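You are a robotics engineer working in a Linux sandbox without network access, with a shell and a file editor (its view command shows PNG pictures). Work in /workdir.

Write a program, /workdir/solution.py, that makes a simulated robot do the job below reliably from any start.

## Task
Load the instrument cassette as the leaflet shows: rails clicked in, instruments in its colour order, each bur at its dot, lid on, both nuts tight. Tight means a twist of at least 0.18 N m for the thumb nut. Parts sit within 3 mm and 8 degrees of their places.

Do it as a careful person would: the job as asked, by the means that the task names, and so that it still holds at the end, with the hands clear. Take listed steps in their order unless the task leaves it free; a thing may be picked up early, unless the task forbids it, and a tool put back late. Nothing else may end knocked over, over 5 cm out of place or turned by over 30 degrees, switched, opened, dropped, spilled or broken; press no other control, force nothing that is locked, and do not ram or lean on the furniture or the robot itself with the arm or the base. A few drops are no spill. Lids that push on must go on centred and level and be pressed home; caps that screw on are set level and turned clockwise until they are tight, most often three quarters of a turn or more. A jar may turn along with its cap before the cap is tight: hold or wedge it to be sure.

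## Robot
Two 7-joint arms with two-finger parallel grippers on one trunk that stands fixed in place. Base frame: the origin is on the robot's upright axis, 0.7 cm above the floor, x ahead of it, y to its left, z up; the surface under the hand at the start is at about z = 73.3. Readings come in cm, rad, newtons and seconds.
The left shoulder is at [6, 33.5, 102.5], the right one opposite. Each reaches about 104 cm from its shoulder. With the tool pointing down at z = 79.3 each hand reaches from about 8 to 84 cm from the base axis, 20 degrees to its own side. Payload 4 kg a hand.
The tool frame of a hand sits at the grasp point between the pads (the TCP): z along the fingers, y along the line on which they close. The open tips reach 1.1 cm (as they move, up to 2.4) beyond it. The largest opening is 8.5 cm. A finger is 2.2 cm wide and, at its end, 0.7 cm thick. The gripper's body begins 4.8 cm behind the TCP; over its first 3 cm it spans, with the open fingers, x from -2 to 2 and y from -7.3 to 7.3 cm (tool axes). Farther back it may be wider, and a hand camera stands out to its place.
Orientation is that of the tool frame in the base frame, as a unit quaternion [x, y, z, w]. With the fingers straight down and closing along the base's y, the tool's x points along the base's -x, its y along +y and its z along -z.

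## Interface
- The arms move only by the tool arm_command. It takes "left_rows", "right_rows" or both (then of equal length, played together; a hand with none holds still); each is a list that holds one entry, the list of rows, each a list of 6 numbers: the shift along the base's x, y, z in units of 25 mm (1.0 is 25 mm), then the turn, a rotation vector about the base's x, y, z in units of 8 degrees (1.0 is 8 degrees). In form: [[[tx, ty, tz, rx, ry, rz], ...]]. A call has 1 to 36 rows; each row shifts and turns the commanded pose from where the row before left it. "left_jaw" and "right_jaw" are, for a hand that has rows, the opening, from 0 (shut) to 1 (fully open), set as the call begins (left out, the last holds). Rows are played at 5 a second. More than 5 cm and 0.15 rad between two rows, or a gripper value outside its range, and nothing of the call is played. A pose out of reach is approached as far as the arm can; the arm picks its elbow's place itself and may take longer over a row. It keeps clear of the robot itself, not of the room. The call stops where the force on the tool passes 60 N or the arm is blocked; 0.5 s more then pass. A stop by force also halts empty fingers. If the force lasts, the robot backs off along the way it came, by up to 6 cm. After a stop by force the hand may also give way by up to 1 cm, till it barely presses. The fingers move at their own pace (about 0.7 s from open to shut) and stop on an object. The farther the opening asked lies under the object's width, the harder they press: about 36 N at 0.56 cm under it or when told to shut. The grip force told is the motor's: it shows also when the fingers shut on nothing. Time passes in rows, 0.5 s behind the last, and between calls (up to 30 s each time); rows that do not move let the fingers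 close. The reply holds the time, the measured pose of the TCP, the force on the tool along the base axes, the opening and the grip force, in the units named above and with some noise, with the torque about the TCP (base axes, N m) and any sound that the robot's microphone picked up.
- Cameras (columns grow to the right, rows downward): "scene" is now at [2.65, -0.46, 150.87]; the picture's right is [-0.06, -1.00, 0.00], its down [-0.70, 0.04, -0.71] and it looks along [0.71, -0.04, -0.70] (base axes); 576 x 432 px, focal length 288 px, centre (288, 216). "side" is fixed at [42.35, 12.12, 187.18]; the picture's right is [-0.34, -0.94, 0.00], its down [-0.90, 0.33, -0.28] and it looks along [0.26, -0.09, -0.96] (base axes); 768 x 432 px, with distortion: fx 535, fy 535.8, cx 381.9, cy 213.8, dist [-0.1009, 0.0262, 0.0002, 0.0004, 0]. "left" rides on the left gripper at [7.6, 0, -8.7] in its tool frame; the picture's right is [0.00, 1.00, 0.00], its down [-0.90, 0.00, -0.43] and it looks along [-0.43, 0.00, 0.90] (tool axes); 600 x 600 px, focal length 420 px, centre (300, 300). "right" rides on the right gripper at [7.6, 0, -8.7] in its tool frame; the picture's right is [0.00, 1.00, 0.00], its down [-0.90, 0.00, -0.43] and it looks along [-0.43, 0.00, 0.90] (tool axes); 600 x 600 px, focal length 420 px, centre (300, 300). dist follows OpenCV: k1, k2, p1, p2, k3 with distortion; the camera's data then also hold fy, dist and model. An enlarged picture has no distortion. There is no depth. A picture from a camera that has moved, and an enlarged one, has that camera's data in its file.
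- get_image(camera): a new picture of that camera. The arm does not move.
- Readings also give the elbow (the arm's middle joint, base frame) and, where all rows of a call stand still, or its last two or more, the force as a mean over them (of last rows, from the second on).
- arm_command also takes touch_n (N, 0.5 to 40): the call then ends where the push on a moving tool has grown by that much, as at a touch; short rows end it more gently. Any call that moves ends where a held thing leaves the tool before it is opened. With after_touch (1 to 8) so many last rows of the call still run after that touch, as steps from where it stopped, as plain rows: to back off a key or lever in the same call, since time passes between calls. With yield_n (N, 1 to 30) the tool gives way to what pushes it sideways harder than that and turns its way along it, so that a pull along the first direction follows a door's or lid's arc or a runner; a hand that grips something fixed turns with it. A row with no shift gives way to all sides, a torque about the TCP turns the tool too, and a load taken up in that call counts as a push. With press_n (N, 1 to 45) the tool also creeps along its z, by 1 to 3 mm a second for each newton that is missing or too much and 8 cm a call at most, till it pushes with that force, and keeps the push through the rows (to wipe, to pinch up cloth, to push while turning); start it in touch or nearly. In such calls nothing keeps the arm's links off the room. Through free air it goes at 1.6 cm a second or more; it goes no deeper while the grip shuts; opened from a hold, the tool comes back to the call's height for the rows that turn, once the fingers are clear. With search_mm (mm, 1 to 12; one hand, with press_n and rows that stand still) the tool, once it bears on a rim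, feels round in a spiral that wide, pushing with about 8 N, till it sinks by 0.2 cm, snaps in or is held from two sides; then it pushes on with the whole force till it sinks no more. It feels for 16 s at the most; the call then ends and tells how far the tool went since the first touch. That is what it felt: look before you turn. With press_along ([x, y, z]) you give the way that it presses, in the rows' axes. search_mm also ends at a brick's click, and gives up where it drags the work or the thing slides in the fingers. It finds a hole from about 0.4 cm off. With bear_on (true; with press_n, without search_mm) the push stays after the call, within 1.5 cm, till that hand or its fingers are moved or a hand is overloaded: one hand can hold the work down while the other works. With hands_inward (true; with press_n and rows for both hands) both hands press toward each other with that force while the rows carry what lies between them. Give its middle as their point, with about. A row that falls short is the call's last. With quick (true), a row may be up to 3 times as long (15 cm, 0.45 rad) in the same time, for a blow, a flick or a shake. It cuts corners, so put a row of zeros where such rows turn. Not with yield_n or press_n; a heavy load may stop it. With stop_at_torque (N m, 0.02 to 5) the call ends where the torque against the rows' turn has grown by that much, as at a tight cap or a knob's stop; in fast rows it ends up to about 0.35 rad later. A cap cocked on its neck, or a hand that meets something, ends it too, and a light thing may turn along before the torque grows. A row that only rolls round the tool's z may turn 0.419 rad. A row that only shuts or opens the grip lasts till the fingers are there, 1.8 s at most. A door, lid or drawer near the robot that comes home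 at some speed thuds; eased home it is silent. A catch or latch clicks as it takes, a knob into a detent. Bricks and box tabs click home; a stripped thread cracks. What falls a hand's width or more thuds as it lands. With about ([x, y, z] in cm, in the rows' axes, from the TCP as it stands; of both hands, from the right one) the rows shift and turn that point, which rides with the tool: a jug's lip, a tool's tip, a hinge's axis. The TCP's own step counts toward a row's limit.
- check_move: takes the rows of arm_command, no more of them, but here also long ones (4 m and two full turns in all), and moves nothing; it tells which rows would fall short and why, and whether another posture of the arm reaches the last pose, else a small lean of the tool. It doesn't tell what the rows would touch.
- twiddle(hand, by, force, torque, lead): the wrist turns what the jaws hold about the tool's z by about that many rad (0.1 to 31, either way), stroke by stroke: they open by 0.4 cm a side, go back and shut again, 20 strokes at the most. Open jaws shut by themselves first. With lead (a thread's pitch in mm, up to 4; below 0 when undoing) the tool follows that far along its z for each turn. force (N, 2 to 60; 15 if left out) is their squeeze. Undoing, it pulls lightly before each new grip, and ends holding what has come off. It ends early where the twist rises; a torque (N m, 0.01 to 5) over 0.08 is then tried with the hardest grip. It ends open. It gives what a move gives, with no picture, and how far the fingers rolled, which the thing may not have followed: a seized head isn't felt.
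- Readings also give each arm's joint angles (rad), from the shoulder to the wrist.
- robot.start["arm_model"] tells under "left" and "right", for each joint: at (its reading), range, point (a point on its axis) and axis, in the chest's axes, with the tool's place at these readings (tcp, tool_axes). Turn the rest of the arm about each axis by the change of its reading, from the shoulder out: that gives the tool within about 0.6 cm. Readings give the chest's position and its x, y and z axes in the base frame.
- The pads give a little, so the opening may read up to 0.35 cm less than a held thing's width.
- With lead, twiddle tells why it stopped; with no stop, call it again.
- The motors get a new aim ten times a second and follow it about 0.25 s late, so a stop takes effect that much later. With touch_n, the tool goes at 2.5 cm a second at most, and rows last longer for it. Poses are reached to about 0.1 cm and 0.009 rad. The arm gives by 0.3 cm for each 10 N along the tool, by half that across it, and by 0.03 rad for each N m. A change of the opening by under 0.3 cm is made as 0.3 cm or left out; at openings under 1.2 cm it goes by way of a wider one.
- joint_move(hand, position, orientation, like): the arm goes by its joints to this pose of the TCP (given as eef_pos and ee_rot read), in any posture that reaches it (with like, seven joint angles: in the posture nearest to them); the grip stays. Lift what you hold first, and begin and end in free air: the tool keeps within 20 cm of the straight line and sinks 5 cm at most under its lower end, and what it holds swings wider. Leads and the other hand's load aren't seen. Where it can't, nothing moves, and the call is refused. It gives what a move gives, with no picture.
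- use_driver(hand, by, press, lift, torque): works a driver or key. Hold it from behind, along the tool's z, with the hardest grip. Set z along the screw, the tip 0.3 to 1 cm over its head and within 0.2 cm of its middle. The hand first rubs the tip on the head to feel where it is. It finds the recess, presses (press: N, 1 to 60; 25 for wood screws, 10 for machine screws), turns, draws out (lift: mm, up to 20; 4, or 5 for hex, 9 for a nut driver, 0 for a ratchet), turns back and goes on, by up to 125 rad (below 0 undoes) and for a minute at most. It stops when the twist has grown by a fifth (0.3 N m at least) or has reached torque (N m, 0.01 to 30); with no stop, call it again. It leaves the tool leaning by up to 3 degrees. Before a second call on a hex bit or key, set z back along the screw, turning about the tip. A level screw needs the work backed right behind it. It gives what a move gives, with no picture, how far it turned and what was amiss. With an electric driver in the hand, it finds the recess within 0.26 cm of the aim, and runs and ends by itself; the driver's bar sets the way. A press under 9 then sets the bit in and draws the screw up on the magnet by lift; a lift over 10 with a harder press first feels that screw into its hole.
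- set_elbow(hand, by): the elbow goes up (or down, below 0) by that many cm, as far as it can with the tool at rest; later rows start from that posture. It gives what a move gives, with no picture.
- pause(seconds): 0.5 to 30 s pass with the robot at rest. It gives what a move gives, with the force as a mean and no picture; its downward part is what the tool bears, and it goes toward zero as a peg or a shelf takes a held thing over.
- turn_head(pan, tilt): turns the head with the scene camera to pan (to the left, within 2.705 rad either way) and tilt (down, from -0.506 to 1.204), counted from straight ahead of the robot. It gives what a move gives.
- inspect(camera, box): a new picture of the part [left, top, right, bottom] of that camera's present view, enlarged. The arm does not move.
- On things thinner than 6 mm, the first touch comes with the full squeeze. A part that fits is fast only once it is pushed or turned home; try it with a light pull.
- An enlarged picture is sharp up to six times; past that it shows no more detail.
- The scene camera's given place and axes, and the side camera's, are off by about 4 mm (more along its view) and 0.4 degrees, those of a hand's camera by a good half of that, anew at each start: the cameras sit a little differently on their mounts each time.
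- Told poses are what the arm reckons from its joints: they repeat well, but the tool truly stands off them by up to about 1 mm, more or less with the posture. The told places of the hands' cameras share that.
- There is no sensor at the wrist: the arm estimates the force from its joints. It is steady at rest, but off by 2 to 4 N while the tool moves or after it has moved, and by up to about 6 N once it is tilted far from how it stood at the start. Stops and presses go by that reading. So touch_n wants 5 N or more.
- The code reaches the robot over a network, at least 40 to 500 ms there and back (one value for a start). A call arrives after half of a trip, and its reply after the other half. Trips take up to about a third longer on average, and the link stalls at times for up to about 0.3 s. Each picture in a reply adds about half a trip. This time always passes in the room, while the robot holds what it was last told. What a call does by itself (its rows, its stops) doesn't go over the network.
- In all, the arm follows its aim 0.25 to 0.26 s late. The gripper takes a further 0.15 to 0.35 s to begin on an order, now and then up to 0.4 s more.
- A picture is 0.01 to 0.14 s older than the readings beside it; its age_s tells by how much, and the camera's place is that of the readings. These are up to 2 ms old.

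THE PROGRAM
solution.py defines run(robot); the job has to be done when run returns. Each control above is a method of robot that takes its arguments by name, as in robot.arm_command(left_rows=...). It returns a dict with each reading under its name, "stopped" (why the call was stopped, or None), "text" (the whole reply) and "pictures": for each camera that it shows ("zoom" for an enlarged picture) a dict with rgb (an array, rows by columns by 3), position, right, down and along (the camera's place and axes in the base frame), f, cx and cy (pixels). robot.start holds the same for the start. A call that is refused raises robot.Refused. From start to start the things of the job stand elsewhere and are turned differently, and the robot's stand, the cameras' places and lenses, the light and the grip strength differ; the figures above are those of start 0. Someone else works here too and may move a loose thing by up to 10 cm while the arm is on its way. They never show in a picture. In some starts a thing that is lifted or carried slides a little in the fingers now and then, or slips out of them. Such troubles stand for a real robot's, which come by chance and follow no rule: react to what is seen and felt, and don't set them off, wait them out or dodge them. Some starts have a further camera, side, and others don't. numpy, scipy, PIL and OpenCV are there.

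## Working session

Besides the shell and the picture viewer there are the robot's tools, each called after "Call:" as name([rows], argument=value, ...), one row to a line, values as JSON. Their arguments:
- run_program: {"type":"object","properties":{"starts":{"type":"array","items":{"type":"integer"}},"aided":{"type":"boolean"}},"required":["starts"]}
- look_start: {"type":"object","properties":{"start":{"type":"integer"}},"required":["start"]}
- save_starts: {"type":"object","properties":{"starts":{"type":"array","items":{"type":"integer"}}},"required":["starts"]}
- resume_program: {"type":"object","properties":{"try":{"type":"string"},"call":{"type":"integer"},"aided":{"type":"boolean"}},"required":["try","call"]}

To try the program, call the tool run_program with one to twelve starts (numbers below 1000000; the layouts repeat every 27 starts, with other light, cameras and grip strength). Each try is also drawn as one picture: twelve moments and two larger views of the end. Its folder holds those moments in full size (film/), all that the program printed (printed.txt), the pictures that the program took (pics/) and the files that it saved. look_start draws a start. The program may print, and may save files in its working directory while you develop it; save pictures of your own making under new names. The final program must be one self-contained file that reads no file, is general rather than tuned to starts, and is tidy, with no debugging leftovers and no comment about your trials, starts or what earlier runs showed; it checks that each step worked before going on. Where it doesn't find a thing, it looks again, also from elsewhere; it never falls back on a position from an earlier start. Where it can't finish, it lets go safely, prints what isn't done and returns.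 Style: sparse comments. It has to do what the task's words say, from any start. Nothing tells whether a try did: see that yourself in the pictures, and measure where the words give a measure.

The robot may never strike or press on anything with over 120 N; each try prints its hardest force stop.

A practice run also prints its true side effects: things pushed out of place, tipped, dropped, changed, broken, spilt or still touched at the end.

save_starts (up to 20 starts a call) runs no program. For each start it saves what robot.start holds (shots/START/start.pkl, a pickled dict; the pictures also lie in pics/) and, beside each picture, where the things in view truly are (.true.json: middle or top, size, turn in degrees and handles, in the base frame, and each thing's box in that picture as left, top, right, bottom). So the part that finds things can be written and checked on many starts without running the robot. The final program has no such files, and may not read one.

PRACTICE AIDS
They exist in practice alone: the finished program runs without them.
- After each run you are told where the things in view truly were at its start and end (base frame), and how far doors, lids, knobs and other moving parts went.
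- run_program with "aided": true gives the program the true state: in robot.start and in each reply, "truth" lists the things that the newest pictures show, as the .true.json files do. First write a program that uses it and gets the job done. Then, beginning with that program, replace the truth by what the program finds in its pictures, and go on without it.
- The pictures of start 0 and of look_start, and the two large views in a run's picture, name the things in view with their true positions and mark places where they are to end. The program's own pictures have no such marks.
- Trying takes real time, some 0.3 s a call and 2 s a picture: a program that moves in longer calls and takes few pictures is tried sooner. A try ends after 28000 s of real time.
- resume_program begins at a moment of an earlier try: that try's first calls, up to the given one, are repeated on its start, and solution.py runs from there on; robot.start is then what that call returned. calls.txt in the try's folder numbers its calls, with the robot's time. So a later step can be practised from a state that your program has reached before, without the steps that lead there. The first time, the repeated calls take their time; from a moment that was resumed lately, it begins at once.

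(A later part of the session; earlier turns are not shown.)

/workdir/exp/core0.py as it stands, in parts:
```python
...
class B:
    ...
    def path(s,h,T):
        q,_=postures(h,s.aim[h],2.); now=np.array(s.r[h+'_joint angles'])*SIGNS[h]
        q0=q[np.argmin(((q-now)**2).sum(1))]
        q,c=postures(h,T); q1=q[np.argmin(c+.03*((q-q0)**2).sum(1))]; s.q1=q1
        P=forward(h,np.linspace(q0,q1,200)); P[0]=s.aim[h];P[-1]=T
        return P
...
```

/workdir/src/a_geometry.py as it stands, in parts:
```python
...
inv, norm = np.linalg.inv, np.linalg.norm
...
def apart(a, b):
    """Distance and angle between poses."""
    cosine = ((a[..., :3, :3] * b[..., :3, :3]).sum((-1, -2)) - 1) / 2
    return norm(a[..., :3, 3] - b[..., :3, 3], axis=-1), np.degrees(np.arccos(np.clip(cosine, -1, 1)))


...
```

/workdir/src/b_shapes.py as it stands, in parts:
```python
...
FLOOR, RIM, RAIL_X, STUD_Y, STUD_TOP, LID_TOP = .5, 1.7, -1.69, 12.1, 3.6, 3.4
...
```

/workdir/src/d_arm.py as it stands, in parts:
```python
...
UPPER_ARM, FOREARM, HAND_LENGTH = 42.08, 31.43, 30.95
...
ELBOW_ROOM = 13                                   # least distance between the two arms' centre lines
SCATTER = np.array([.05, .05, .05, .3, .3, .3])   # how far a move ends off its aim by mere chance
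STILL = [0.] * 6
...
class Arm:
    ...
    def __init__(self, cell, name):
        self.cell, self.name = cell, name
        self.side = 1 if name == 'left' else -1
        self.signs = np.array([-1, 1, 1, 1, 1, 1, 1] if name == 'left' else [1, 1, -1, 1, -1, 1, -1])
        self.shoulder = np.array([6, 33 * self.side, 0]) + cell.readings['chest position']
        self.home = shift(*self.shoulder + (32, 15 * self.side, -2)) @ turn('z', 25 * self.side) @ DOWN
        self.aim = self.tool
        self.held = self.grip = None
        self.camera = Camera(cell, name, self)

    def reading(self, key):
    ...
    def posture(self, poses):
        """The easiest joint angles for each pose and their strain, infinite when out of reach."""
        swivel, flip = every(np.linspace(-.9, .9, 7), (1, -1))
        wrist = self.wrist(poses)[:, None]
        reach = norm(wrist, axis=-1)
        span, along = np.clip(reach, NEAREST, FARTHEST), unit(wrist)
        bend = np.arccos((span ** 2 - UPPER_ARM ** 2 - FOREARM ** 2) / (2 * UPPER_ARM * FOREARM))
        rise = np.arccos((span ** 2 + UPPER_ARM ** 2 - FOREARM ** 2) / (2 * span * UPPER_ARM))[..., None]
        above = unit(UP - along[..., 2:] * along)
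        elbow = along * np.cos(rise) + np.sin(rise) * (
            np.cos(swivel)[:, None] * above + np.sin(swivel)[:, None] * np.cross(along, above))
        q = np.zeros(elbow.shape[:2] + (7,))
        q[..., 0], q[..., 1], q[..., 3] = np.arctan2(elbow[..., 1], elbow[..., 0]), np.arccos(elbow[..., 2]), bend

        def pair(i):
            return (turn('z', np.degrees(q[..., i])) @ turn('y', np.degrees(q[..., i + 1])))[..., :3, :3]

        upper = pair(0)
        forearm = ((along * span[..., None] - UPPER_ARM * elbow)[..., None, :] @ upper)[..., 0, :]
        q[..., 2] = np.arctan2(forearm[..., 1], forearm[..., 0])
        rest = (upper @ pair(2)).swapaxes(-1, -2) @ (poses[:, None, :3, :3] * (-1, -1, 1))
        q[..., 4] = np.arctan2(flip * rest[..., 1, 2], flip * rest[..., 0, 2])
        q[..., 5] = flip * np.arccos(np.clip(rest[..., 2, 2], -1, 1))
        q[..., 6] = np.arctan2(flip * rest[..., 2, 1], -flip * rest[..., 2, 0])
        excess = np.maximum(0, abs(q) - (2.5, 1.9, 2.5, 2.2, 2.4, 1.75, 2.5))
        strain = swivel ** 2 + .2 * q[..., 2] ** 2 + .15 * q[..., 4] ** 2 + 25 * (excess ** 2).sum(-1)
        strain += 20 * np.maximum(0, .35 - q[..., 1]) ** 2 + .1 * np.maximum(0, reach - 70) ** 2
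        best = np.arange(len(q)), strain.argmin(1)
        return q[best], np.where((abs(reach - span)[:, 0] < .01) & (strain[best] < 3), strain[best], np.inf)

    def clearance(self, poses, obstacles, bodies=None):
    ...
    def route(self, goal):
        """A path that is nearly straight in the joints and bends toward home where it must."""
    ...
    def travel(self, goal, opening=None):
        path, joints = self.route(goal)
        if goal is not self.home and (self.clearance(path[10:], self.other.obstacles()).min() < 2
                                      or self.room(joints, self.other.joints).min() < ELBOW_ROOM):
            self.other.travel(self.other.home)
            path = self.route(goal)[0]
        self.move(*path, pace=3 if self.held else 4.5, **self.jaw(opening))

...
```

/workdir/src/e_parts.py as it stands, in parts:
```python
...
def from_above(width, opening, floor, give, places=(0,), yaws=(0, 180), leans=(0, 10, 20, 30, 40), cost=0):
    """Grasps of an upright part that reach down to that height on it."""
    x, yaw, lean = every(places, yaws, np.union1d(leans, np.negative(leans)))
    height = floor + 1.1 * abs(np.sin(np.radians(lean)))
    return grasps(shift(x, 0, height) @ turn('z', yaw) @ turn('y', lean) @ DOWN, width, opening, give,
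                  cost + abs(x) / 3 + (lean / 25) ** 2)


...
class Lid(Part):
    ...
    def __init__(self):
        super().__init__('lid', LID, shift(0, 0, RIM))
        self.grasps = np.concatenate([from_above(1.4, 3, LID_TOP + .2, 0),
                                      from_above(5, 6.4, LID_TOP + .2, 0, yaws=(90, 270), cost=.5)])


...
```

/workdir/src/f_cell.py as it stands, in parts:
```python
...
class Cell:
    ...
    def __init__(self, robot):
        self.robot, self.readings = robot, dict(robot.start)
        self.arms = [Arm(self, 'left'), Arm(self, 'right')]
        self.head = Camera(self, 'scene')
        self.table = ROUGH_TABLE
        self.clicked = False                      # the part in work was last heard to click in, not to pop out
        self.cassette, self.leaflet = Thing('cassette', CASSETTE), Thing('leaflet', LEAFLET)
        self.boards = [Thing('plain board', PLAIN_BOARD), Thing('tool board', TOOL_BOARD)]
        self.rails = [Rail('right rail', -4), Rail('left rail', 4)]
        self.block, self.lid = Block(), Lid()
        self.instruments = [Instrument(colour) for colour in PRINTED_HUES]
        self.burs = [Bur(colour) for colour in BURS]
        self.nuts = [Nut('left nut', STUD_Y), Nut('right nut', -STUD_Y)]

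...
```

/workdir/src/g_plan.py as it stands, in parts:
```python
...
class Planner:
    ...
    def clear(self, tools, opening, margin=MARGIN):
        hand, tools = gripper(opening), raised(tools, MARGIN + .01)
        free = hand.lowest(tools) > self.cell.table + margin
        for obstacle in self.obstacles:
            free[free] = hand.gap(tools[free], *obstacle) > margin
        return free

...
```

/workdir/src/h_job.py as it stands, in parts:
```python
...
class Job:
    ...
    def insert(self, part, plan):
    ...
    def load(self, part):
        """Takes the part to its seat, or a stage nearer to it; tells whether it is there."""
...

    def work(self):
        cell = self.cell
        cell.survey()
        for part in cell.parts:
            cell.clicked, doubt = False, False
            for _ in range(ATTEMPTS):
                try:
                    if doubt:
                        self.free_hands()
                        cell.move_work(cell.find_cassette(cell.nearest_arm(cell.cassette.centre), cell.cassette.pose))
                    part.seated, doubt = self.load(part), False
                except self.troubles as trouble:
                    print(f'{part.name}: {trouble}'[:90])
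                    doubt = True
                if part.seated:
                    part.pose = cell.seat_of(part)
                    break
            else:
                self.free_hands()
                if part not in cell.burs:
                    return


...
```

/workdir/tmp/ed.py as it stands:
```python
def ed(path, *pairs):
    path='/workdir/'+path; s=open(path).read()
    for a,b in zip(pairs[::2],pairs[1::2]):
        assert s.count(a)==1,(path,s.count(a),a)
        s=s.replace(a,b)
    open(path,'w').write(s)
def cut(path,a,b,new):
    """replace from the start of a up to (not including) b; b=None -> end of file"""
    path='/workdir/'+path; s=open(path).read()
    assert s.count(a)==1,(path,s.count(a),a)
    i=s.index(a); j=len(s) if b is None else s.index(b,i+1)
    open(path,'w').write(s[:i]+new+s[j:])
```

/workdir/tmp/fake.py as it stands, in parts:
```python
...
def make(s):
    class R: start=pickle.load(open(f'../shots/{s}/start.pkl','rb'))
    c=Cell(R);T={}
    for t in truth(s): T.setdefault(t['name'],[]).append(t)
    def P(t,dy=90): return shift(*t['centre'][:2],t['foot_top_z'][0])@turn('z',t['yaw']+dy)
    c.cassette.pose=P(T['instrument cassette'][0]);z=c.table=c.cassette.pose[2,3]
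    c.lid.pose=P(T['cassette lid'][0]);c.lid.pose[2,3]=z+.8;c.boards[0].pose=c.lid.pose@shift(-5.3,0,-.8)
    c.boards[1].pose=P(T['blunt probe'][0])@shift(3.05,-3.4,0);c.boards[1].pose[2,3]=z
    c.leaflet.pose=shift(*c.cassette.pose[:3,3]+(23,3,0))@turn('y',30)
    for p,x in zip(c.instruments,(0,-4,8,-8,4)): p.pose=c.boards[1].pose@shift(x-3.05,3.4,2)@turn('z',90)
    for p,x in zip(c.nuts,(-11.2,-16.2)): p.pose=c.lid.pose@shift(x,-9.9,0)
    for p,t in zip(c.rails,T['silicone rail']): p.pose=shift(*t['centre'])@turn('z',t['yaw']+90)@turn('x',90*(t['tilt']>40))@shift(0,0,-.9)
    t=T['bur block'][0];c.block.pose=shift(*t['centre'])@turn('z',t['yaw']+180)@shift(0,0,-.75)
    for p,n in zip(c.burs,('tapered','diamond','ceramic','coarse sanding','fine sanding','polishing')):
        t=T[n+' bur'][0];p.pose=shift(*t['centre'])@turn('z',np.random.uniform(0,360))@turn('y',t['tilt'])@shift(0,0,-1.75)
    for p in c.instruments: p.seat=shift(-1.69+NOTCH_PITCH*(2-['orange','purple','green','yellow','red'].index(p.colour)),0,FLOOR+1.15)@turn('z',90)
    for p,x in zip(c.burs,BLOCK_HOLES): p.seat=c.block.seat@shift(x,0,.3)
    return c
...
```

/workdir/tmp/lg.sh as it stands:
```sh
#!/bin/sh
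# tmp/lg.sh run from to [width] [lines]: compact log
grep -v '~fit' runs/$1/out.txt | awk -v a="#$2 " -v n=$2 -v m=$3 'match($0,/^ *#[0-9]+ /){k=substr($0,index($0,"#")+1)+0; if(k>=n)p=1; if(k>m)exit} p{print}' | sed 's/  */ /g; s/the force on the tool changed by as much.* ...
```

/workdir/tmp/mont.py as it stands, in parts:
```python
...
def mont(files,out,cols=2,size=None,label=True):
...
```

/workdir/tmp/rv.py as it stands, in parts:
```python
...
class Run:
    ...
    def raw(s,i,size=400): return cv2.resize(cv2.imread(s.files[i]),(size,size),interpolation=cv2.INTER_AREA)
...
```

```bash
cd /workdir && tmp/lg.sh 011_start7 76 112 230 62; python3 - <<'EOF'
import pickle
L=pickle.load(open('/workdir/runs/011_start7/log.pkl','rb'))
for l in L[76:98]:
    if l[1]=='arm_command' and 'left_rows' in l[2]: print(l[0], l[4]['left_joint angles'])
st=pickle.load(open('/workdir/shots/0/start.pkl','rb'))
m=st['arm_model']['left']; print(m.keys() if isinstance(m,dict) else m)
print([j['range'] for j in m['joints']])
EOF
```

```text
 #79 149s l rows=13 jaw=1.00 [52.96 45.04 87.09] F [-0.8 -1.8 -0.6] w 8.51 0.0
 #81 152s l rows=6 [42.52 48.48 87.15] F [ 1.8 -2. -0.8] w 8.51 0.1
 < examine True 7.1s
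 > offset left rail
 < offset [39.33,0.55,116.80] 0.0s
 > best
 < best Plan(left c7.7 w3.5 g<-2.25 1.93 2.57 |180.0 45.0 90.0> t<56.65 47.07 77.13 |180.0 -45.8 161.6> to<48.37 39.10 77.39 |180.0 45.0 -0.0>) 0.2s
 > take left rail
 #83 156s l rows=18 jaw=0.44 [56.78 47.33 84.23] F [-0.7 -2.8 0.2] w 3.77 0.1 left hand out of reach, approached as far as the arm can: row 14 (row 14: joint 6 at its end (1 is at the shoulder); short by 0.3 cm and 0.035 rad)
 !! Setback the left arm does not reach there
 #84 160s l rows=15 jaw=1.00 [62.49 1.63 94.39] F [ 1.6 -2.2 0.4] w 8.51 0.1
 grid167 V33 <64.00 6.79 74.63 |-0.1 -0.1 -11.9> d<0.06 -0.04 0.00 |-0.1 -0.1 -0.0>
 > load left rail
 > examine left rail
 #86 164s l rows=14 jaw=1.00 [58.44 45.11 86.96] F [ 1.1 -0.5 -0.4] w 8.51 0.0
 #88 166s l rows=6 [47.97 48.55 86.98] F [ 1.2 -2.4 0. ] w 8.51 0.1
 < examine True 7.7s
 > offset left rail
 < offset [39.40,0.53,115.54] 0.0s
 > best
 < best Plan(left c6.4 w3.5 g<-0.00 1.93 2.57 |180.0 45.0 90.0> t<57.37 49.26 77.17 |-179.7 -44.0 161.4> to<48.37 36.79 77.39 |180.0 45.0 -0.0>) 0.2s
 > take left rail
 #90 170s l rows=11 jaw=0.44 [57.28 49.37 79.76] F [ 0.4 -1.8 2.1] w 3.77 0.0
 #92 172s l rows=5 jaw=0.44 [57.4 49.35 78.66] F [ 1.8 -1.6 1.1] w 3.77 0.0
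 #93 175s l rows=7 touch_n=8 [57.38 49.34 77.06] F [ 2.3 -1. 2. ] w 3.77 0.0
 #94 177s l rows=4 jaw=0.00 [57.4 49.34 77.1 ] F [ 1.1 -2. 1.4] w 3.29 40.7
 #95 179s l rows=6 [57.41 49.38 78.63] F [ 2.1 -1. 0.6] w 3.29 41.4
 > put_down left
 #96 180s l rows=29 [57.2 49.39 83.5 ] F [ 1.8 -2.7 -0.7] w 3.29 41.8 left hand out of reach, approached as far as the arm can: row 2 (row 2: joint 6 at its end (1 is at the shoulder); short by 1.0 cm and 0.0 rad)
 !! Setback the left arm does not reach there
 > set_aside left
 > put_down left
 #97 183s l rows=12 [47.61 35.53 78.85] F [ 0.2 -0.5 0.4] w 3.29 40.7
 #98 185s l rows=7 touch_n=8 [47.62 35.57 77.11] F [ 2.1 -1. -0.3] w 3.29 40.5
 #99 186s l rows=3 jaw=0.43 [47.62 35.57 77.11] F [ 2. -1. -0.5] w 3.63 0.1
 #100 188s l rows=6 [47.62 35.56 79.11] F [ 2.6 -1.4 2.8] w 3.63 0.0
 #101 190s l rows=7 [47.62 35.51 85.21] F [ 1.3 -2.3 2.1] w 3.63 0.0
 #102 194s l rows=12 jaw=1.00 [62.66 1.62 94.36] F [ 1.4 -2.1 -0.3] w 8.51 0.0
 grid185 V37 <64.00 6.85 74.63 |-0.1 -0.1 -11.9> d<-0.02 0.05 -0.01 |-0.1 -0.1 0.0>
 > load left rail
 > examine left rail
 #104 197s l rows=12 jaw=1.00 [49.18 32.17 86.99] F [-0.4 -1.9 -0.2] w 8.51 0.0
 #106 200s l rows=6 [41.83 40.35 87.01] F [ 3.2 -3.4 -1.8] w 8.51 0.1
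 < examine True 6.3s
 > offset left rail
 < offset [30.64,0.52,100.41] 0.0s
 > best
 < best Plan(left c4.0 w3.5 g<0.00 1.93 2.57 |180.0 45.0 90.0> t<47.61 35.64 77.20 |180.0 -43.4 131.7> to<48.37 36.85 77.39 |180.0 45.0 0.0>) 0.2s
 > take left rail
 #108 203s l rows=9 jaw=0.44 [47.58 35.68 79.65] F [ 1.4 -1.6 0.3] w 3.77 0.0
 #110 205s l rows=5 jaw=0.44 [47.6 35.65 78.63] F [ 0.9 -1.9 1. ] w 3.77 0.1
 #111 207s l rows=7 touch_n=8 [47.66 35.61 77.06] F [ 0.7 -2.4 3.7] w 3.77 0.1
 #112 209s l rows=4 jaw=0.00 [47.65 35.6 77.09] F [-0.8 -2.5 3.4] w 3.29 40.9
79 [0.079, 0.531, 0.312, 1.822, 0.03, 0.654, -0.885]
81 [-0.017, 0.361, 0.339, 2.128, 0.068, 0.492, -0.775]
83 [-0.002, 1.333, 0.513, 0.468, -0.068, 2.047, -2.491]
84 [0.681, 0.998, 0.264, 0.604, 0.005, 1.62, -1.834]
86 [0.112, 0.784, 0.41, 1.344, -0.073, 1.134, -1.862]
88 [0.087, 0.602, 0.447, 1.721, -0.028, 0.927, -1.782]
90 [-0.059, 1.4, 0.421, 0.426, -0.014, 1.991, -2.522]
92 [-0.065, 1.428, 0.421, 0.394, -0.019, 1.998, -2.539]
93 [-0.065, 1.452, 0.419, 0.391, -0.024, 1.979, -2.548]
94 [-0.072, 1.466, 0.419, 0.356, -0.024, 2.007, -2.546]
95 [-0.07, 1.443, 0.422, 0.363, -0.019, 2.021, -2.536]
96 [-0.059, 1.354, 0.433, 0.414, -0.003, 2.047, -2.508]
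97 [0.456, 1.054, 0.41, 1.377, 0.122, 1.36, -2.48]
98 [0.452, 1.087, 0.408, 1.374, 0.113, 1.333, -2.485]
dict_keys(['at', 'range', 'point', 'axis', 'slides', 'tcp', 'tool_axes'])Traceback (most recent call last):
  File "<stdin>", line 7, in <module>
KeyError: 'joints'
```

```bash
cd /workdir && python3 - <<'EOF'
import sys; sys.path.insert(0,'tmp')
from ed import *
ed('src/e_parts.py','''from_above(1.4, 3, LID_TOP + .2, 0),
                                      from_above(5, 6.4, LID_TOP + .2, 0, yaws=(90, 270), cost=.5)])''','''from_above(1.4, 3, LID_TOP + .3, 0, yaws=(90, 270)),
                                      from_above(5, 6.4, LID_TOP + .3, 0, cost=.5)])''')
ed('src/d_arm.py','''2.2, 2.4, 1.75, 2.5))''','''2.2, 2.4, 1.65, 2.5))''',
'''        best = np.arange(len(q)), strain.argmin(1)
        return q[best], np.where((abs(reach - span)[:, 0] < .01) & (strain[best] < 3), strain[best], np.inf)
''','''        for joint in (wrist, UPPER_ARM * elbow):
            strain += (np.maximum(0, TRUNK_ROOM - norm((self.shoulder + joint)[..., :2], axis=-1)) / 6) ** 2
        best = np.arange(len(q)), strain.argmin(1)
        strain = np.where((abs(reach - span)[:, 0] < .01) & (strain[best] < 3), strain[best], np.inf)
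        for pose in self.shunned:
            distance, angle = apart(poses, pose)
            strain += 2 * np.exp(-(distance / 10) ** 2 - (angle / 25) ** 2)
        return q[best], strain
''',
'''SCATTER =''','''TRUNK_ROOM = 18                                   # how far elbow and wrist should stay from the robot's axis
SCATTER =''',
'''        self.held = self.grip = None
''','''        self.held = self.grip = None
        self.shunned = []                         # goals with which the part in work has come to no good end
''',
'''        path, joints = self.route(goal)
        if goal is not''','''        path, joints = self.route(goal)
        self.cell.last_goal = self, goal
        if goal is not''')
ed('src/f_cell.py','''        self.cassette, self.leaflet =''','''        self.last_goal = None                     # the arm that travelled last, and where to
        self.cassette, self.leaflet =''')
ed('src/h_job.py','''            cell.clicked, doubt = False, False
''','''            cell.clicked, doubt = False, False
            for arm in cell.arms:
                arm.shunned.clear()
''','''                    doubt = True
''','''                    doubt, (arm, goal) = True, cell.last_goal
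                    arm.shunned.append(goal)
''','''        for part in cell.parts:
            cell.clicked''','''        for part in self.todo():
            cell.clicked''','''    def work(self):''','''    def todo(self):
        return self.cell.parts

    def work(self):''')
EOF
cat > exp/lid.py <<'EOF'

Job.todo = lambda s: [s.cell.lid, *s.cell.nuts]
ATTEMPTS = 2
EOF
./build.sh exp/lid.py && sed -i 's/shift(3.05,-3.4,0)/shift(3,-3.5,0)/; s/shift(x-3.05,3.4,2)/shift(x-3,3.5,2)/' tmp/fake.py && timeout 500 python3 tmp/fake.py | cut -c1-110
```

```text
0 l0.0  l0.0  r0.5  r0.0  r0.2  r0.0  r0.0  r0.1  S9    S4    r1.6  r0.2  r0.2  XX    l0.7  l0.0  S2    4
1 l0.0  l0.0  r1.1  r0.1  r0.4  r0.1  r0.2  r0.2  XX    r1.0  XX    r0.7  r0.4  r0.3  l0.0  l0.0  l0.0  1
2 S8    l0.0  r0.0  r0.0  r0.0  r0.0  r0.0  r0.0  XX    r3.7  r2.7  XX    r0.0  XX    l0.0  l0.0  l0.1  2
3 l0.4  S54   r0.0  r0.0  r0.0  r0.0  r0.0  r0.0  XX    r1.8  r1.8  XX    r1.9  S7    l0.0  l0.0  l0.3  4
4 S4    l0.0  r0.0  r0.0  r0.0  r0.0  r0.0  r0.0  XX    r2.9  r1.8  r5.1  r0.0  r0.0  l0.0  l0.0  S2    3
5 S8    l0.0  r0.0  r0.0  r0.0  r0.0  r0.0  r0.0  XX    r0.2  XX    XX    r1.9  r3.1  l0.0  l0.0  l0.2  2
6 S4    l0.0  l3.6  r0.3  l0.4  r1.5  l0.4  l0.5  l2.5  r2.5  r2.1  l2.2  XX    r1.0  l0.0  l0.0  l0.0  2
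7 S4    S4    r0.2  r0.1  r0.2  r0.3  r0.1  r0.2  r0.8  XX    r0.3  S7    S4    r0.2  l0.7  l0.0  l0.0  3
8 S5    l0.0  r0.0  r0.0  r0.0  r0.0  r0.0  r0.0  r2.1  r1.9  r0.0  XX    XX    r0.0  l0.1  l0.0  r0.3  2
9 S6    l0.0  r0.0  r0.0  r0.0  r0.7  r0.0  r0.0  XX    r2.9  r2.8  r0.0  r2.8  r2.9  l0.0  l0.0  r0.4  2
10 S5    l0.0  r1.3  r0.1  r0.8  r0.2  r0.2  r0.4  r0.9  XX    S5    r0.7  r1.9  S5    l0.2  l0.0  S2    4
11 S54   l0.0  r0.3  r0.0  r0.1  r0.0  r0.1  r0.1  r2.3  r1.9  XX    r0.2  r0.2  r1.9  l0.0  l0.0  l0.0  3
12 S6    l0.0  r0.0  r0.0  r0.0  r0.0  r0.0  r0.0  r2.2  S7    XX    r0.0  XX    r1.8  l0.0  l0.0  r0.5  2
13 S7    l0.0  r0.0  r0.1  r0.0  r0.2  r0.0  r0.0  r4.2  XX    XX    XX    XX    S4    l0.0  l0.0  l0.1  2
14 S54   l0.0  r0.0  r0.0  r0.0  r0.0  r0.0  r0.0  r0.2  S5    S4    S8    XX    r3.0  l0.7  l0.0  r1.0  5
15 l0.0  l0.0  r0.2  r0.0  r0.2  r0.0  r0.0  r0.0  XX    S4    r0.2  r0.2  S4    XX    l0.1  l0.0  l0.1  3
16 S54   S54   r0.1  r0.1  r0.1  r0.1  r0.1  r0.1  XX    r3.0  r1.8  r0.2  l6.1  S4    l0.0  l0.0  l0.0  6
17 S5    l0.0  r0.1  r0.1  r0.1  r0.1  r0.1  r0.1  XX    r6.0  r1.7  XX    XX    XX    l0.0  l0.0  l0.0  2
18 S54   l0.0  r0.5  r0.3  l0.3  r0.3  l0.3  r0.3  XX    S4    r0.5  S7    l1.8  S5    l0.0  l0.0  l0.0  6
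19 S8    l0.0  r0.0  r0.0  r0.0  r0.0  r0.0  r0.0  XX    r1.8  XX    S7    S8    S4    l0.2  l0.0  S2    5
20 S54   S54   r0.1  r0.1  r0.1  r0.1  r0.1  r0.1  r0.4  XX    r1.8  XX    S6    r0.0  l0.0  l0.0  l0.1  6
21 S8    l0.0  r0.0  r0.0  r0.0  r0.0  r0.0  r0.0  r0.0  r1.9  r1.5  r1.9  S4    XX    l0.0  l0.0  l0.6  3
22 S10   S54   r0.1  r0.1  r0.1  r0.1  r0.1  r0.1  r0.4  r1.9  r1.8  XX    XX    r1.9  l0.0  l0.0  l0.0  3
23 S4    S54   r0.0  r0.0  r0.0  r0.0  r0.0  r0.0  r0.2  r0.2  r0.2  XX    S4    S4    l0.0  l0.0  l0.5  5
24 S4    l0.0  r0.9  r0.2  r0.5  r0.2  r0.4  r0.4  r1.1  r2.0  r2.0  XX    S7    r2.0  l0.0  l0.0  l0.0  2
25 S55   l0.0  r0.7  r0.0  r0.2  r0.0  r0.0  r0.0  r0.2  r1.8  r1.7  XX    r2.1  r0.2  l0.0  l0.0  S2    4
26 S54   S4    r0.0  r0.0  r0.0  r0.0  r0.0  r0.0  XX    XX    r2.3  r0.0  r0.0  r1.8  l0.0  l0.0  l0.7  4
```

Call:
run_program(starts=[3,6,13], aided=true)

```text
start 3: the program ran to its end; ended at 545 s after 101 calls; force stops 0; side effects: none; picture: runs/012_start3/film.png
truly, at the start (base frame, cm): instrument cassette middle [57.2, -2.7, 76.6], turned -101.0 degrees; tapered bur middle [75.3, -30.2, 75.5], turned 39.0 degrees; diamond bur middle [72.7, -51.0, 77.3], turned 80.0 degrees; ceramic bur middle [68.1, -47.4, 76.0], turned 91.0 degrees; coarse sanding bur middle [69.9, -34.4, 76.3], turned -173.0 degrees; fine sanding bur middle [69.4, -27.3, 76.2], turned -7.0 degrees; polishing bur middle [68.2, -41.2, 76.1], turned -124.0 degrees; bur block middle [57.1, -48.4, 76.4], turned 9.0 degrees; blunt probe middle [57.9, -35.4, 76.8], turned -90.0 degrees; small curette middle [65.9, -35.4, 76.8], turned -90.0 degrees; groove file middle [49.9, -35.3, 76.8], turned -90.0 degrees; edge lifter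 middle [61.9, -35.4, 76.8], turned -90.0 degrees; packing spatula middle [53.9, -35.3, 76.8], turned -90.0 degrees; cassette lid middle [69.3, 28.1, 78.2], turned -89.0 degrees; silicone rail middle [53.2, 31.3, 76.5], turned 1.0 degrees; silicone rail middle [56.3, 33.7, 76.2], turned -6.0 degrees
truly, at the end (base frame, cm): instrument cassette middle [57.1, -2.7, 76.6], turned -101.0 degrees; tapered bur middle [75.3, -30.2, 75.5], turned 39.0 degrees; diamond bur middle [72.7, -51.0, 77.3], turned 80.0 degrees; ceramic bur middle [68.1, -47.4, 76.0], turned 91.0 degrees; coarse sanding bur middle [69.9, -34.4, 76.3], turned -173.0 degrees; fine sanding bur middle [69.4, -27.3, 76.2], turned -7.0 degrees; polishing bur middle [68.2, -41.2, 76.1], turned -124.0 degrees; bur block middle [57.1, -48.4, 76.4], turned 9.0 degrees; blunt probe middle [57.9, -35.4, 76.8], turned -90.0 degrees; small curette middle [65.9, -35.4, 76.8], turned -90.0 degrees; groove file middle [49.9, -35.3, 76.8], turned -90.0 degrees; edge lifter middle [61.9, -35.4, 76.8], turned -90.0 degrees; packing spatula middle [53.9, -35.3, 76.8], turned -90.0 degrees; cassette lid middle [57.1, -2.8, 79.2], turned -101.0 degrees; silicone rail middle [53.2, 31.4, 76.5], turned 1.0 degrees; silicone rail middle [56.3, 33.7, 76.2], turned -4.0 degrees

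start 6: the program ran to its end; ended at 531 s after 100 calls; force stops 0; side effects: none; picture: runs/012_start6/film.png
truly, at the start (base frame, cm): instrument cassette middle [56.8, 16.4, 74.8], turned -62.0 degrees; tapered bur middle [69.8, -10.4, 74.3], turned -153.0 degrees; diamond bur middle [82.3, -28.7, 73.5], turned 1.0 degrees; ceramic bur middle [70.3, -23.4, 74.2], turned 168.0 degrees; coarse sanding bur middle [69.5, -14.6, 74.5], turned -7.0 degrees; fine sanding bur middle [75.0, -5.5, 73.9], turned 89.0 degrees; polishing bur middle [72.9, -19.5, 75.6], turned -87.0 degrees; bur block middle [59.0, -28.5, 74.6], turned 3.0 degrees; blunt probe middle [58.4, -14.7, 75.0], turned -87.0 degrees; small curette middle [66.4, -14.3, 75.0], turned -87.0 degrees; groove file middle [50.4, -15.1, 75.0], turned -87.0 degrees; edge lifter middle [62.4, -14.5, 75.0], turned -87.0 degrees; packing spatula middle [54.4, -14.9, 75.0], turned -87.0 degrees; cassette lid middle [62.9, 48.0, 76.4], turned -85.0 degrees; silicone rail middle [41.7, 55.0, 74.2], turned 147.0 degrees; silicone rail middle [51.5, 50.6, 74.7], turned 5.0 degrees
truly, at the end (base frame, cm): instrument cassette middle [56.8, 16.4, 74.8], turned -62.0 degrees; tapered bur middle [69.8, -10.4, 74.3], turned -153.0 degrees; coarse sanding bur middle [69.5, -14.6, 74.5], turned -7.0 degrees; fine sanding bur middle [75.0, -5.5, 73.9], turned 89.0 degrees; bur block middle [59.0, -28.5, 74.6], turned 3.0 degrees; blunt probe middle [58.4, -14.7, 75.0], turned -87.0 degrees; small curette middle [66.4, -14.3, 75.0], turned -87.0 degrees; groove file middle [50.4, -15.1, 75.0], turned -87.0 degrees; edge lifter middle [62.4, -14.5, 75.0], turned -87.0 degrees; packing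 spatula middle [54.4, -14.9, 75.0], turned -87.0 degrees; cassette lid middle [56.7, 16.4, 77.4], turned -62.0 degrees; silicone rail middle [41.7, 55.0, 74.2], turned 147.0 degrees; silicone rail middle [51.5, 50.6, 74.7], turned 5.0 degrees; thumb nut middle [62.4, 5.7, 77.1], turned 14.0 degrees; thumb nut middle [51.1, 27.0, 77.1], turned -164.0 degrees; cassette right board middle [61.6, -18.0, 74.0], turned -87.0 degrees

start 13: the program ran to its end; ended at 543 s after 101 calls; force stops 0; side effects: none; picture: runs/012_start13/film.png
truly, at the start (base frame, cm): instrument cassette middle [58.6, 3.2, 76.6], turned -113.0 degrees; tapered bur middle [76.3, -24.3, 76.1], turned -41.0 degrees; diamond bur middle [78.8, -38.7, 76.1], turned 3.0 degrees; ceramic bur middle [85.5, -36.3, 75.1], turned 15.0 degrees; coarse sanding bur middle [75.7, -22.2, 76.2], turned 25.0 degrees; fine sanding bur middle [77.1, -20.7, 76.1], turned 23.0 degrees; polishing bur middle [87.5, -27.3, 75.3], turned 39.0 degrees; bur block middle [66.9, -40.2, 76.3], turned 6.0 degrees; blunt probe middle [65.7, -26.4, 76.8], turned -84.0 degrees; small curette middle [73.6, -25.6, 76.8], turned -84.0 degrees; groove file middle [57.7, -27.2, 76.8], turned -84.0 degrees; edge lifter middle [69.7, -26.0, 76.8], turned -84.0 degrees; packing spatula middle [61.7, -26.8, 76.8], turned -84.0 degrees; cassette lid middle [66.1, 35.5, 78.1], turned -89.0 degrees; silicone rail middle [46.2, 36.9, 76.0], turned -179.0 degrees; silicone rail middle [54.8, 38.7, 76.5], turned 1.0 degrees
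truly, at the end (base frame, cm): instrument cassette middle [58.7, 3.3, 76.6], turned -113.0 degrees; tapered bur middle [76.3, -24.3, 76.1], turned -41.0 degrees; diamond bur middle [78.8, -38.7, 76.1], turned 3.0 degrees; ceramic bur middle [85.5, -36.3, 75.1], turned 15.0 degrees; coarse sanding bur middle [75.7, -22.2, 76.2], turned 25.0 degrees; fine sanding bur middle [77.1, -20.7, 76.1], turned 23.0 degrees; polishing bur middle [87.5, -27.3, 75.3], turned 39.0 degrees; bur block middle [66.9, -40.2, 76.3], turned 6.0 degrees; blunt probe middle [65.7, -26.4, 76.8], turned -84.0 degrees; small curette middle [73.6, -25.6, 76.8], turned -84.0 degrees; groove file middle [57.7, -27.2, 76.8], turned -84.0 degrees; edge lifter middle [69.7, -26.0, 76.8], turned -84.0 degrees; packing spatula middle [61.7, -26.8, 76.8], turned -84.0 degrees; cassette lid middle [58.7, 3.3, 79.1], turned -113.0 degrees; silicone rail middle [46.2, 36.9, 76.0], turned -179.0 degrees; silicone rail middle [54.8, 38.7, 76.5], turned 1.0 degrees
```

```bash
cd /workdir && tmp/lg.sh 012_start6 24 101 330 100 | grep -v '^ >\|^ <'
```

```text
 #25 53s l rows=5 jaw=0.35 [62.85 48.04 81.51] F [0.7 1.3 1.2] w 3.01 0.0
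 #26 55s l rows=7 touch_n=8 [62.86 48.01 79.82] F [0.8 1. 0.2] w 2.94 0.1
 #27 57s l rows=4 jaw=0.00 [62.86 48.01 79.83] F [1.1 1.1 0.2] w 1.4 43.4
 #28 58s l rows=6 [62.88 47.98 81.48] F [ 0.3 0.8 -5.2] w 1.4 43.7
 grid86 V15 <56.94 16.23 73.21 |-0.0 -0.2 27.7> d<0.07 -0.09 0.11 |-0.0 -0.2 -0.1>
 #30 63s l rows=17 [56.82 16.24 83.68] F [ 1.4 0.1 -3.4] w 1.4 43.8 rel -0.06 0.01 2.90 |0.1 0.1 -0.0
 grid87 V16 <56.87 16.11 77.63 |-0.1 0.1 27.5> d<0.01 -0.17 -0.07 |-0.2 -0.1 -0.3>
 #32 65s l rows=3 [56.8 16.38 83.32] F [ 1.1 -0.4 -2.7] w 1.4 43.9 rel -0.00 -0.03 2.47 |-0.1 0.1 0.2
 #33 66s l rows=3 [56.82 16.39 83.02] F [ 1. 0. -2.8] w 1.4 43.5 rel 0.02 -0.03 2.17 |-0.1 0.1 0.2
 #34 68s l rows=8 [56.77 16.39 82.25] F [ 1.8 1.4 -3.7] w 1.4 43.8 rel -0.02 -0.01 1.40 |-0.1 0.1 0.2
 #35 71s l rows=12 [56.8 16.39 80.83] F [-0.3 0.3 2.7] w 1.4 43.1 rel 0.00 -0.02 -0.02 |-0.1 0.1 0.2
 #36 73s l rows=8 touch_n=15 [56.78 16.41 80.83] F [ 0.3 0.4 -2.7] w 1.4 43.6 rel -0.00 0.01 -0.02 |-0.1 0.1 0.2 STOP 5 (left hand): TOUCH
 #37 74s l rows=3 jaw=0.21 [56.79 16.41 80.84] F [ 0.4 0.2 -0.6] w 1.83 0.1
 #38 76s l rows=6 [56.76 16.4 82.85] F [ 0.7 -0.4 -1.6] w 1.83 0.1
 #39 78s l rows=4 [56.81 16.4 84.84] F [ 1.1 0.1 -1. ] w 1.83 0.1
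 #40 80s l rows=10 jaw=1.00 [47.45 38.4 86.78] F [-1. 1.1 -0.7] w 8.53 0.1
 #42 83s l rows=6 [56.21 31.63 86.77] F [-2.9 0.3 -1.5] w 8.53 0.1
 #44 85s l rows=5 jaw=0.42 [52.65 37.2 82.01] F [1.6 0.1 0.4] w 3.63 0.1
 #46 87s l rows=5 jaw=0.42 [52.71 37.22 80.94] F [0.3 0.1 1.2] w 3.63 0.2
 #47 89s l rows=7 touch_n=8 [52.67 37.2 79.47] F [-0.2 0. 1.6] w 3.63 0.1
 #48 91s l rows=4 jaw=0.00 [52.68 37.2 79.49] F [-0.2 -0.2 1.9] w 2.51 43.8
 #49 93s l rows=6 [52.69 37.22 81.02] F [ 1.1 -0.7 -0.1] w 2.51 43.8
 grid97 V20 <56.94 16.23 74.90 |-0.1 -0.2 27.9> d<0.07 -0.09 0.10 |-0.1 -0.2 0.1>
 #51 96s l rows=10 [51.15 26.95 83.38] F [ 0.4 0. -0.2] w 2.51 44.4 rel -0.01 -0.03 2.67 |0.1 0.0 165.1
 grid98 V21 <56.77 16.41 74.88 |-0.1 0.0 28.1> d<0.01 0.15 0.08 |-0.1 0.0 0.3>
 grid99 V23 <56.93 16.23 74.90 |-0.1 -0.2 27.9> d<0.06 -0.23 0.02 |-0.1 -0.2 -0.2>
 #56 99s l rows=3 [50.94 27.15 82.98] F [ 0.6 0.2 -0.7] w 2.51 43.9 rel -0.08 0.02 2.24 |-0.1 -0.2 164.9
 #57 100s l rows=3 [50.97 27.17 82.58] F [ 0.7 -0.2 0.3] w 2.51 43.9 rel -0.04 0.02 1.84 |-0.1 -0.2 164.9
 #58 103s l rows=8 [51.03 27.14 81.82] F [ 0.2 0. -0.2] w 2.51 43.3 rel 0.05 -0.06 1.08 |0.1 0.3 164.9
 #59 105s l rows=10 [51.04 27.14 81.37] F [-4.5 1. 17.2] w 2.51 44.2 rel 0.07 -0.05 0.63 |-0.1 0.5 164.9
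 #60 172s l hand=left by=20 lead=1.00 torque=0.25 force=25 [51.07 27.11 81.09] F [-1.5 0.2 -0.6] w 3.75 0.0 rel 0.23 -0.13 0.35 |0.3 -2.9 -65.4 fingers rolled: 16.581 strokes: 6
 #61 235s l hand=left by=20 lead=1.00 torque=0.25 force=25 [50.98 27.14 81.04] F [-0.7 0.5 -0.3] w 3.75 0.0 rel 0.12 -0.04 0.30 |-0.1 -2.5 -64.9 fingers rolled: 12.566 strokes: 5
 #62 291s l hand=left by=20 lead=1.00 torque=0.25 force=25 [51.01 27.22 81.05] F [ 1.3 -0.3 0.2] w 3.75 0.0 rel 0.17 0.12 0.31 |-2.1 -1.7 33.3 fingers rolled: 8.308 strokes: 5 stopped: the twist at the wrist rose to the torque asked for
 #63 292s l rows=3 jaw=0.49 [51.01 27.22 81.04] F [ 1.2 -0.3 0.1] w 4.15 0.0
 #64 294s l rows=6 [51.04 27.22 83.04] F [ 0.1 -1.3 -0.6] w 4.15 0.1
 #65 296s l rows=4 [50.98 27.19 85.11] F [-0.6 -1.2 -0.4] w 4.15 0.1
 grid101 V25 <56.61 16.49 74.82 |0.2 0.1 28.2> d<-0.11 0.15 -0.06 |0.2 0.1 0.1>
 grid102 V27 <56.90 16.25 74.91 |-0.1 -0.2 28.0> d<0.15 -0.36 0.09 |-0.1 -0.2 -0.2>
 #70 299s l rows=8 jaw=1.00 [47.67 42.2 87.28] F [ 0.9 0.5 -0.7] w 8.53 0.0
 #72 302s l rows=6 [43.7 31.85 87.22] F [1.3 1.4 1.6] w 8.49 0.0
 #74 307s r rows=19 jaw=1.00 [ 69.05 -16.55 94.57] F [-0.4 0.1 0. ] w 8.53 0.1
 #75 310s l rows=14 jaw=0.42 [47.65 36.82 82.01] F [-0.4 1.6 0.4] w 3.63 0.1
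 #77 312s l rows=5 jaw=0.42 [47.62 36.8 80.99] F [0.5 1.4 1.2] w 3.63 0.1
 #78 314s l rows=7 touch_n=8 [47.7 36.81 79.36] F [1. 0.2 0.1] w 3.63 0.1
 #79 316s l rows=4 jaw=0.00 [47.7 36.81 79.37] F [1.1 0.1 0.5] w 2.48 43.9
 #80 318s l rows=6 [47.64 36.8 80.98] F [ 0.5 0.5 -1.2] w 2.48 43.4
 grid113 V32 <56.92 16.25 74.83 |-0.1 -0.1 28.2> d<0.17 -0.36 0.01 |-0.1 -0.1 -0.1>
 #82 324s l rows=26 [62.33 5.82 83.2 ] F [ 1.3 1.3 -0.4] w 2.48 43.6 rel 0.03 -0.01 2.61 |-0.2 -0.1 -14.8
 grid114 V33 <56.73 16.54 74.89 |0.2 -0.1 28.2> d<0.13 -0.02 0.07 |0.2 -0.1 -0.0>
 grid115 V35 <56.93 16.23 74.84 |-0.1 -0.1 28.2> d<0.03 -0.37 -0.04 |-0.1 -0.1 -0.0>
 #87 327s l rows=3 [62.54 5.83 82.81] F [ 1.4 1.4 -0.5] w 2.48 43.5 rel 0.05 0.04 2.16 |0.1 -0.0 -15.2
 #88 328s l rows=3 [62.43 5.79 82.51] F [1.9 1.9 0.6] w 2.48 43.1 rel -0.06 0.05 1.86 |0.1 -0.1 -15.2
 #89 330s l rows=8 [62.54 5.76 81.75] F [2.1 2.2 1. ] w 2.48 44.0 rel 0.02 -0.02 1.10 |0.1 -0.1 -15.2
 #90 333s l rows=10 [62.54 5.75 81.26] F [-2. 3.8 12.8] w 2.48 43.3 rel 0.02 -0.02 0.61 |0.2 -0.1 -15.2
 #91 394s l hand=left by=20 lead=1.00 torque=0.25 force=25 [62.6 5.72 81.06] F [ 0.2 0.4 -1. ] w 3.75 0.2 rel 0.10 -0.13 0.41 |-0.3 0.0 -55.9 fingers rolled: 13.265 strokes: 5
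 #92 456s l hand=left by=20 lead=1.00 torque=0.25 force=25 [62.56 5.72 81. ] F [ 1. 0.6 -0.8] w 3.75 0.1 rel 0.17 -0.07 0.36 |0.8 -0.3 -56.2 fingers rolled: 12.566 strokes: 5
 #93 525s l hand=left by=20 lead=1.00 torque=0.25 force=25 [62.5 5.75 80.89] F [ 2.3 -1.4 0.7] w 3.75 0.1 rel 0.05 0.15 0.25 |1.2 -2.6 30.4 fingers rolled: 11.903 strokes: 6 stopped: the twist at the wrist rose to the torque asked for
 #94 526s l rows=3 jaw=0.49 [62.5 5.75 80.89] F [ 2.2 -1.4 0.7] w 4.19 0.1
 #95 528s l rows=6 [62.5 5.75 82.92] F [ 2. -0.5 -1.1] w 4.19 0.0
 #96 530s l rows=4 [62.53 5.75 84.87] F [ 1.4 -0.8 -2.3] w 4.15 0.1
```

```bash
cd /workdir && for s in 3 6 13; do echo == $s; grep 'rolled\|< check\|Setback\|< offset\|heard' runs/012_start$s/out.txt | sed 's/  */ /g; s/hand=.*force=25//' | cut -c1-200; done; python3 - <<'EOF'
import pickle
L=pickle.load(open('/workdir/runs/012_start6/log.pkl','rb'))
print(L[61][4]['text'][-420:]); print(L[61][4]['stopped'], [k for k in L[61][4] if not k.startswith(('left','right'))])
for l in L[52:66]: print(l[0], l[4]['left_ft_torque'])
EOF
```

```text
== 3
 < offset [33.08,-0.89,11.81] 0.0s
 < check 0 0.0s
 < offset [8.77,-1.18,0.38] 0.0s
 #60 177s l  [59.49 9.1 82.84] F [-0.5 0. 0.3] w 3.8 0.1 rel -0.05 0.07 0.47 |-0.8 -0.5 159.5 fingers rolled: 15.533 strokes: 6
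 #61 238s l  [59.5 9.13 82.83] F [-0.7 1.1 0.6] w 3.8 0.0 rel -0.01 0.05 0.46 |-0.3 -0.0 159.4 fingers rolled: 12.566 strokes: 5
 #62 305s l  [59.46 9.17 82.81] F [-1.2 -0.8 0. ] w 3.8 0.1 rel 0.04 0.06 0.44 |0.4 -0.6 -59.2 fingers rolled: 9.756 strokes: 6 stopped: the twist at the wrist rose to the torque asked for
 < offset [0.07,0.06,0.36] 0.0s
 < check 0.06 4.9s
 < offset [32.57,-1.26,2.25] 0.0s
 #92 422s l  [ 54.98 -14.69 82.8 ] F [-1.4 0.3 -0.3] w 3.83 0.1 rel -0.24 0.14 0.44 |-0.5 -4.1 160.2 fingers rolled: 16.057 strokes: 6
 #93 483s l  [ 54.84 -14.61 82.56] F [-1.7 0.2 0.3] w 3.83 0.0 rel -0.37 0.16 0.20 |-0.3 -3.8 160.0 fingers rolled: 12.566 strokes: 5
 #94 538s l  [ 54.78 -14.57 82.38] F [ 0. -0.6 0.2] w 3.89 0.1 rel -0.41 0.12 0.02 |-2.1 -2.5 -142.7 fingers rolled: 8.762 strokes: 5 stopped: the twist at the wrist rose to the torque asked for
 < offset [0.08,0.08,0.43] 0.0s
 < check 0.08 4.9s
== 6
 < offset [32.37,-0.92,23.40] 0.0s
 < check 0 0.0s
 < offset [10.28,-1.18,0.94] 0.0s
 #60 172s l  [51.07 27.11 81.09] F [-1.5 0.2 -0.6] w 3.75 0.0 rel 0.23 -0.13 0.35 |0.3 -2.9 -65.4 fingers rolled: 16.581 strokes: 6
 #61 235s l  [50.98 27.14 81.04] F [-0.7 0.5 -0.3] w 3.75 0.0 rel 0.12 -0.04 0.30 |-0.1 -2.5 -64.9 fingers rolled: 12.566 strokes: 5
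 #62 291s l  [51.01 27.22 81.05] F [ 1.3 -0.3 0.2] w 3.75 0.0 rel 0.17 0.12 0.31 |-2.1 -1.7 33.3 fingers rolled: 8.308 strokes: 5 stopped: the twist at the wrist rose to the torque asked for
 < offset [0.03,0.06,0.06] 0.0s
 < check 0.06 4.1s
 < offset [34.25,-1.18,2.00] 0.0s
 #91 394s l  [62.6 5.72 81.06] F [ 0.2 0.4 -1. ] w 3.75 0.2 rel 0.10 -0.13 0.41 |-0.3 0.0 -55.9 fingers rolled: 13.265 strokes: 5
 #92 456s l  [62.56 5.72 81. ] F [ 1. 0.6 -0.8] w 3.75 0.1 rel 0.17 -0.07 0.36 |0.8 -0.3 -56.2 fingers rolled: 12.566 strokes: 5
 #93 525s l  [62.5 5.75 80.89] F [ 2.3 -1.4 0.7] w 3.75 0.1 rel 0.05 0.15 0.25 |1.2 -2.6 30.4 fingers rolled: 11.903 strokes: 6 stopped: the twist at the wrist rose to the torque asked for
 < offset [0.02,0.06,0.12] 0.0s
 < check 0.06 4.1s
== 13
 < offset [33.16,-1.06,24.40] 0.0s
 < check 0 0.0s
 < offset [16.92,-1.28,0.38] 0.0s
 #61 185s l  [63.43 14.47 82.77] F [ 0.9 0.1 -0.1] w 3.84 0.1 rel 0.17 0.00 0.48 |1.1 0.7 -175.3 fingers rolled: 17.977 strokes: 6
 #62 246s l  [63.46 14.52 82.55] F [ 1.1 0.5 -0.4] w 3.8 0.0 rel 0.16 0.04 0.26 |1.2 0.5 -175.7 fingers rolled: 12.566 strokes: 5
 #63 300s l  [63.36 14.51 82.39] F [ 2.3 -1.1 1.2] w 3.8 0.1 rel -0.03 -0.05 0.10 |0.1 -1.5 -12.7 fingers rolled: 7.4 strokes: 5 stopped: the twist at the wrist rose to the torque asked for
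 < offset [0.01,0.08,0.23] 0.0s
 < check 0.08 4.4s
 < offset [33.10,-1.24,1.06] 0.0s
 #92 408s l  [53.93 -7.81 82.73] F [ 2. -0.5 -0.6] w 3.8 0.1 rel 0.05 -0.08 0.47 |0.1 0.2 160.2 fingers rolled: 13.439 strokes: 5
 #93 468s l  [53.95 -7.78 82.62] F [ 0.9 -1. 1.2] w 3.8 0.1 rel 0.07 -0.13 0.36 |0.9 0.7 159.9 fingers rolled: 12.566 strokes: 5
 #94 536s l  [53.87 -7.8 82.53] F [1.6 0.7 0. ] w 3.8 0.0 rel -0.02 -0.26 0.27 |2.0 -2.6 -111.6 fingers rolled: 11.903 strokes: 6 stopped: the twist at the wrist rose to the torque asked for
 < offset [0.08,0.11,0.96] 0.0s
 < check 0.11 4.9s
]
right_ft_torque: [-0.17, 0.26, -0.24]
right_gripper_width: 8.53
right_grip_force: 0.1
right_joint angles: [2.077, 0.469, 1.152, 2.316, -0.349, -0.19, 0.611]
right_elbow: [-2.73, -15.42, 139.69]
chest position: [0.0, 0.01, 102.49]
chest axes: [[1.0, 0.0, 0.0], [0.0, 1.0, 0.0], [0.0, 0.0, 1.0]]
head pan, tilt: [0.175, 0.831]
fingers rolled: 8.308
strokes: 5
stopped: the twist at the wrist rose to the torque asked for
the twist at the wrist rose to the torque asked for ['stopped', 'text', 'time', 'chest position', 'chest axes', 'head pan, tilt', 'truth', 'taken', '1.74 times; it has an f, cx and cy of its own', '3.26 times; it has an f, cx and cy of its own', '2.82 times; it has an f, cx and cy of its own', '2.83 times; it has an f, cx and cy of its own', '6.00 times; it has an f, cx and cy of its own', '1.57 times; it has an f, cx and cy of its own', '1.01 times; it has an f, cx and cy of its own', '2.37 times; it has an f, cx and cy of its own', '2.03 times; it has an f, cx and cy of its own', 'stopped in row 5 (left hand)', '3.35 times; it has an f, cx and cy of its own', '3.29 times; it has an f, cx and cy of its own', '2.85 times; it has an f, cx and cy of its own', '2.26 times; it has an f,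 cx and cy of its own', '1.10 times; it has an f, cx and cy of its own', '2.47 times; it has an f, cx and cy of its own', 'fingers rolled', 'strokes']
53 [-0.03, 0.04, 0.14]
54 [-0.03, 0.04, 0.14]
55 [-0.03, 0.04, 0.14]
56 [0.02, 0.11, 0.07]
57 [-0.07, 0.14, 0.08]
58 [-0.09, 0.06, 0.21]
59 [0.01, 0.18, 0.22]
60 [-0.03, -0.23, 0.05]
61 [-0.14, 0.01, 0.02]
62 [0.09, 0.31, 0.09]
63 [0.08, 0.29, 0.1]
64 [0.06, -0.07, 0.07]
65 [0.14, 0.03, -0.03]
66 [0.14, 0.03, -0.03]
```

```bash
cd /workdir && cat > tmp/a5.py <<'EOF'
exec(open('/workdir/tmp/rv.py').read())
R=Run('012_start6')
ims=[R.raw(16),R.raw(21)]
for n,f in enumerate(R.F):
    if n>96 and 'shape' in f and len(f['views'])==2 and f['spread'][0]<.3: ims+=R.ims(n,400,.9,False); print(n,f['out'][1])
mont(ims,'/workdir/tmp/m.png',5)
EOF
python3 tmp/a5.py
```

```text
100 0.89868534
103 0.83152676
116 0.8543939
119 0.89326316
```

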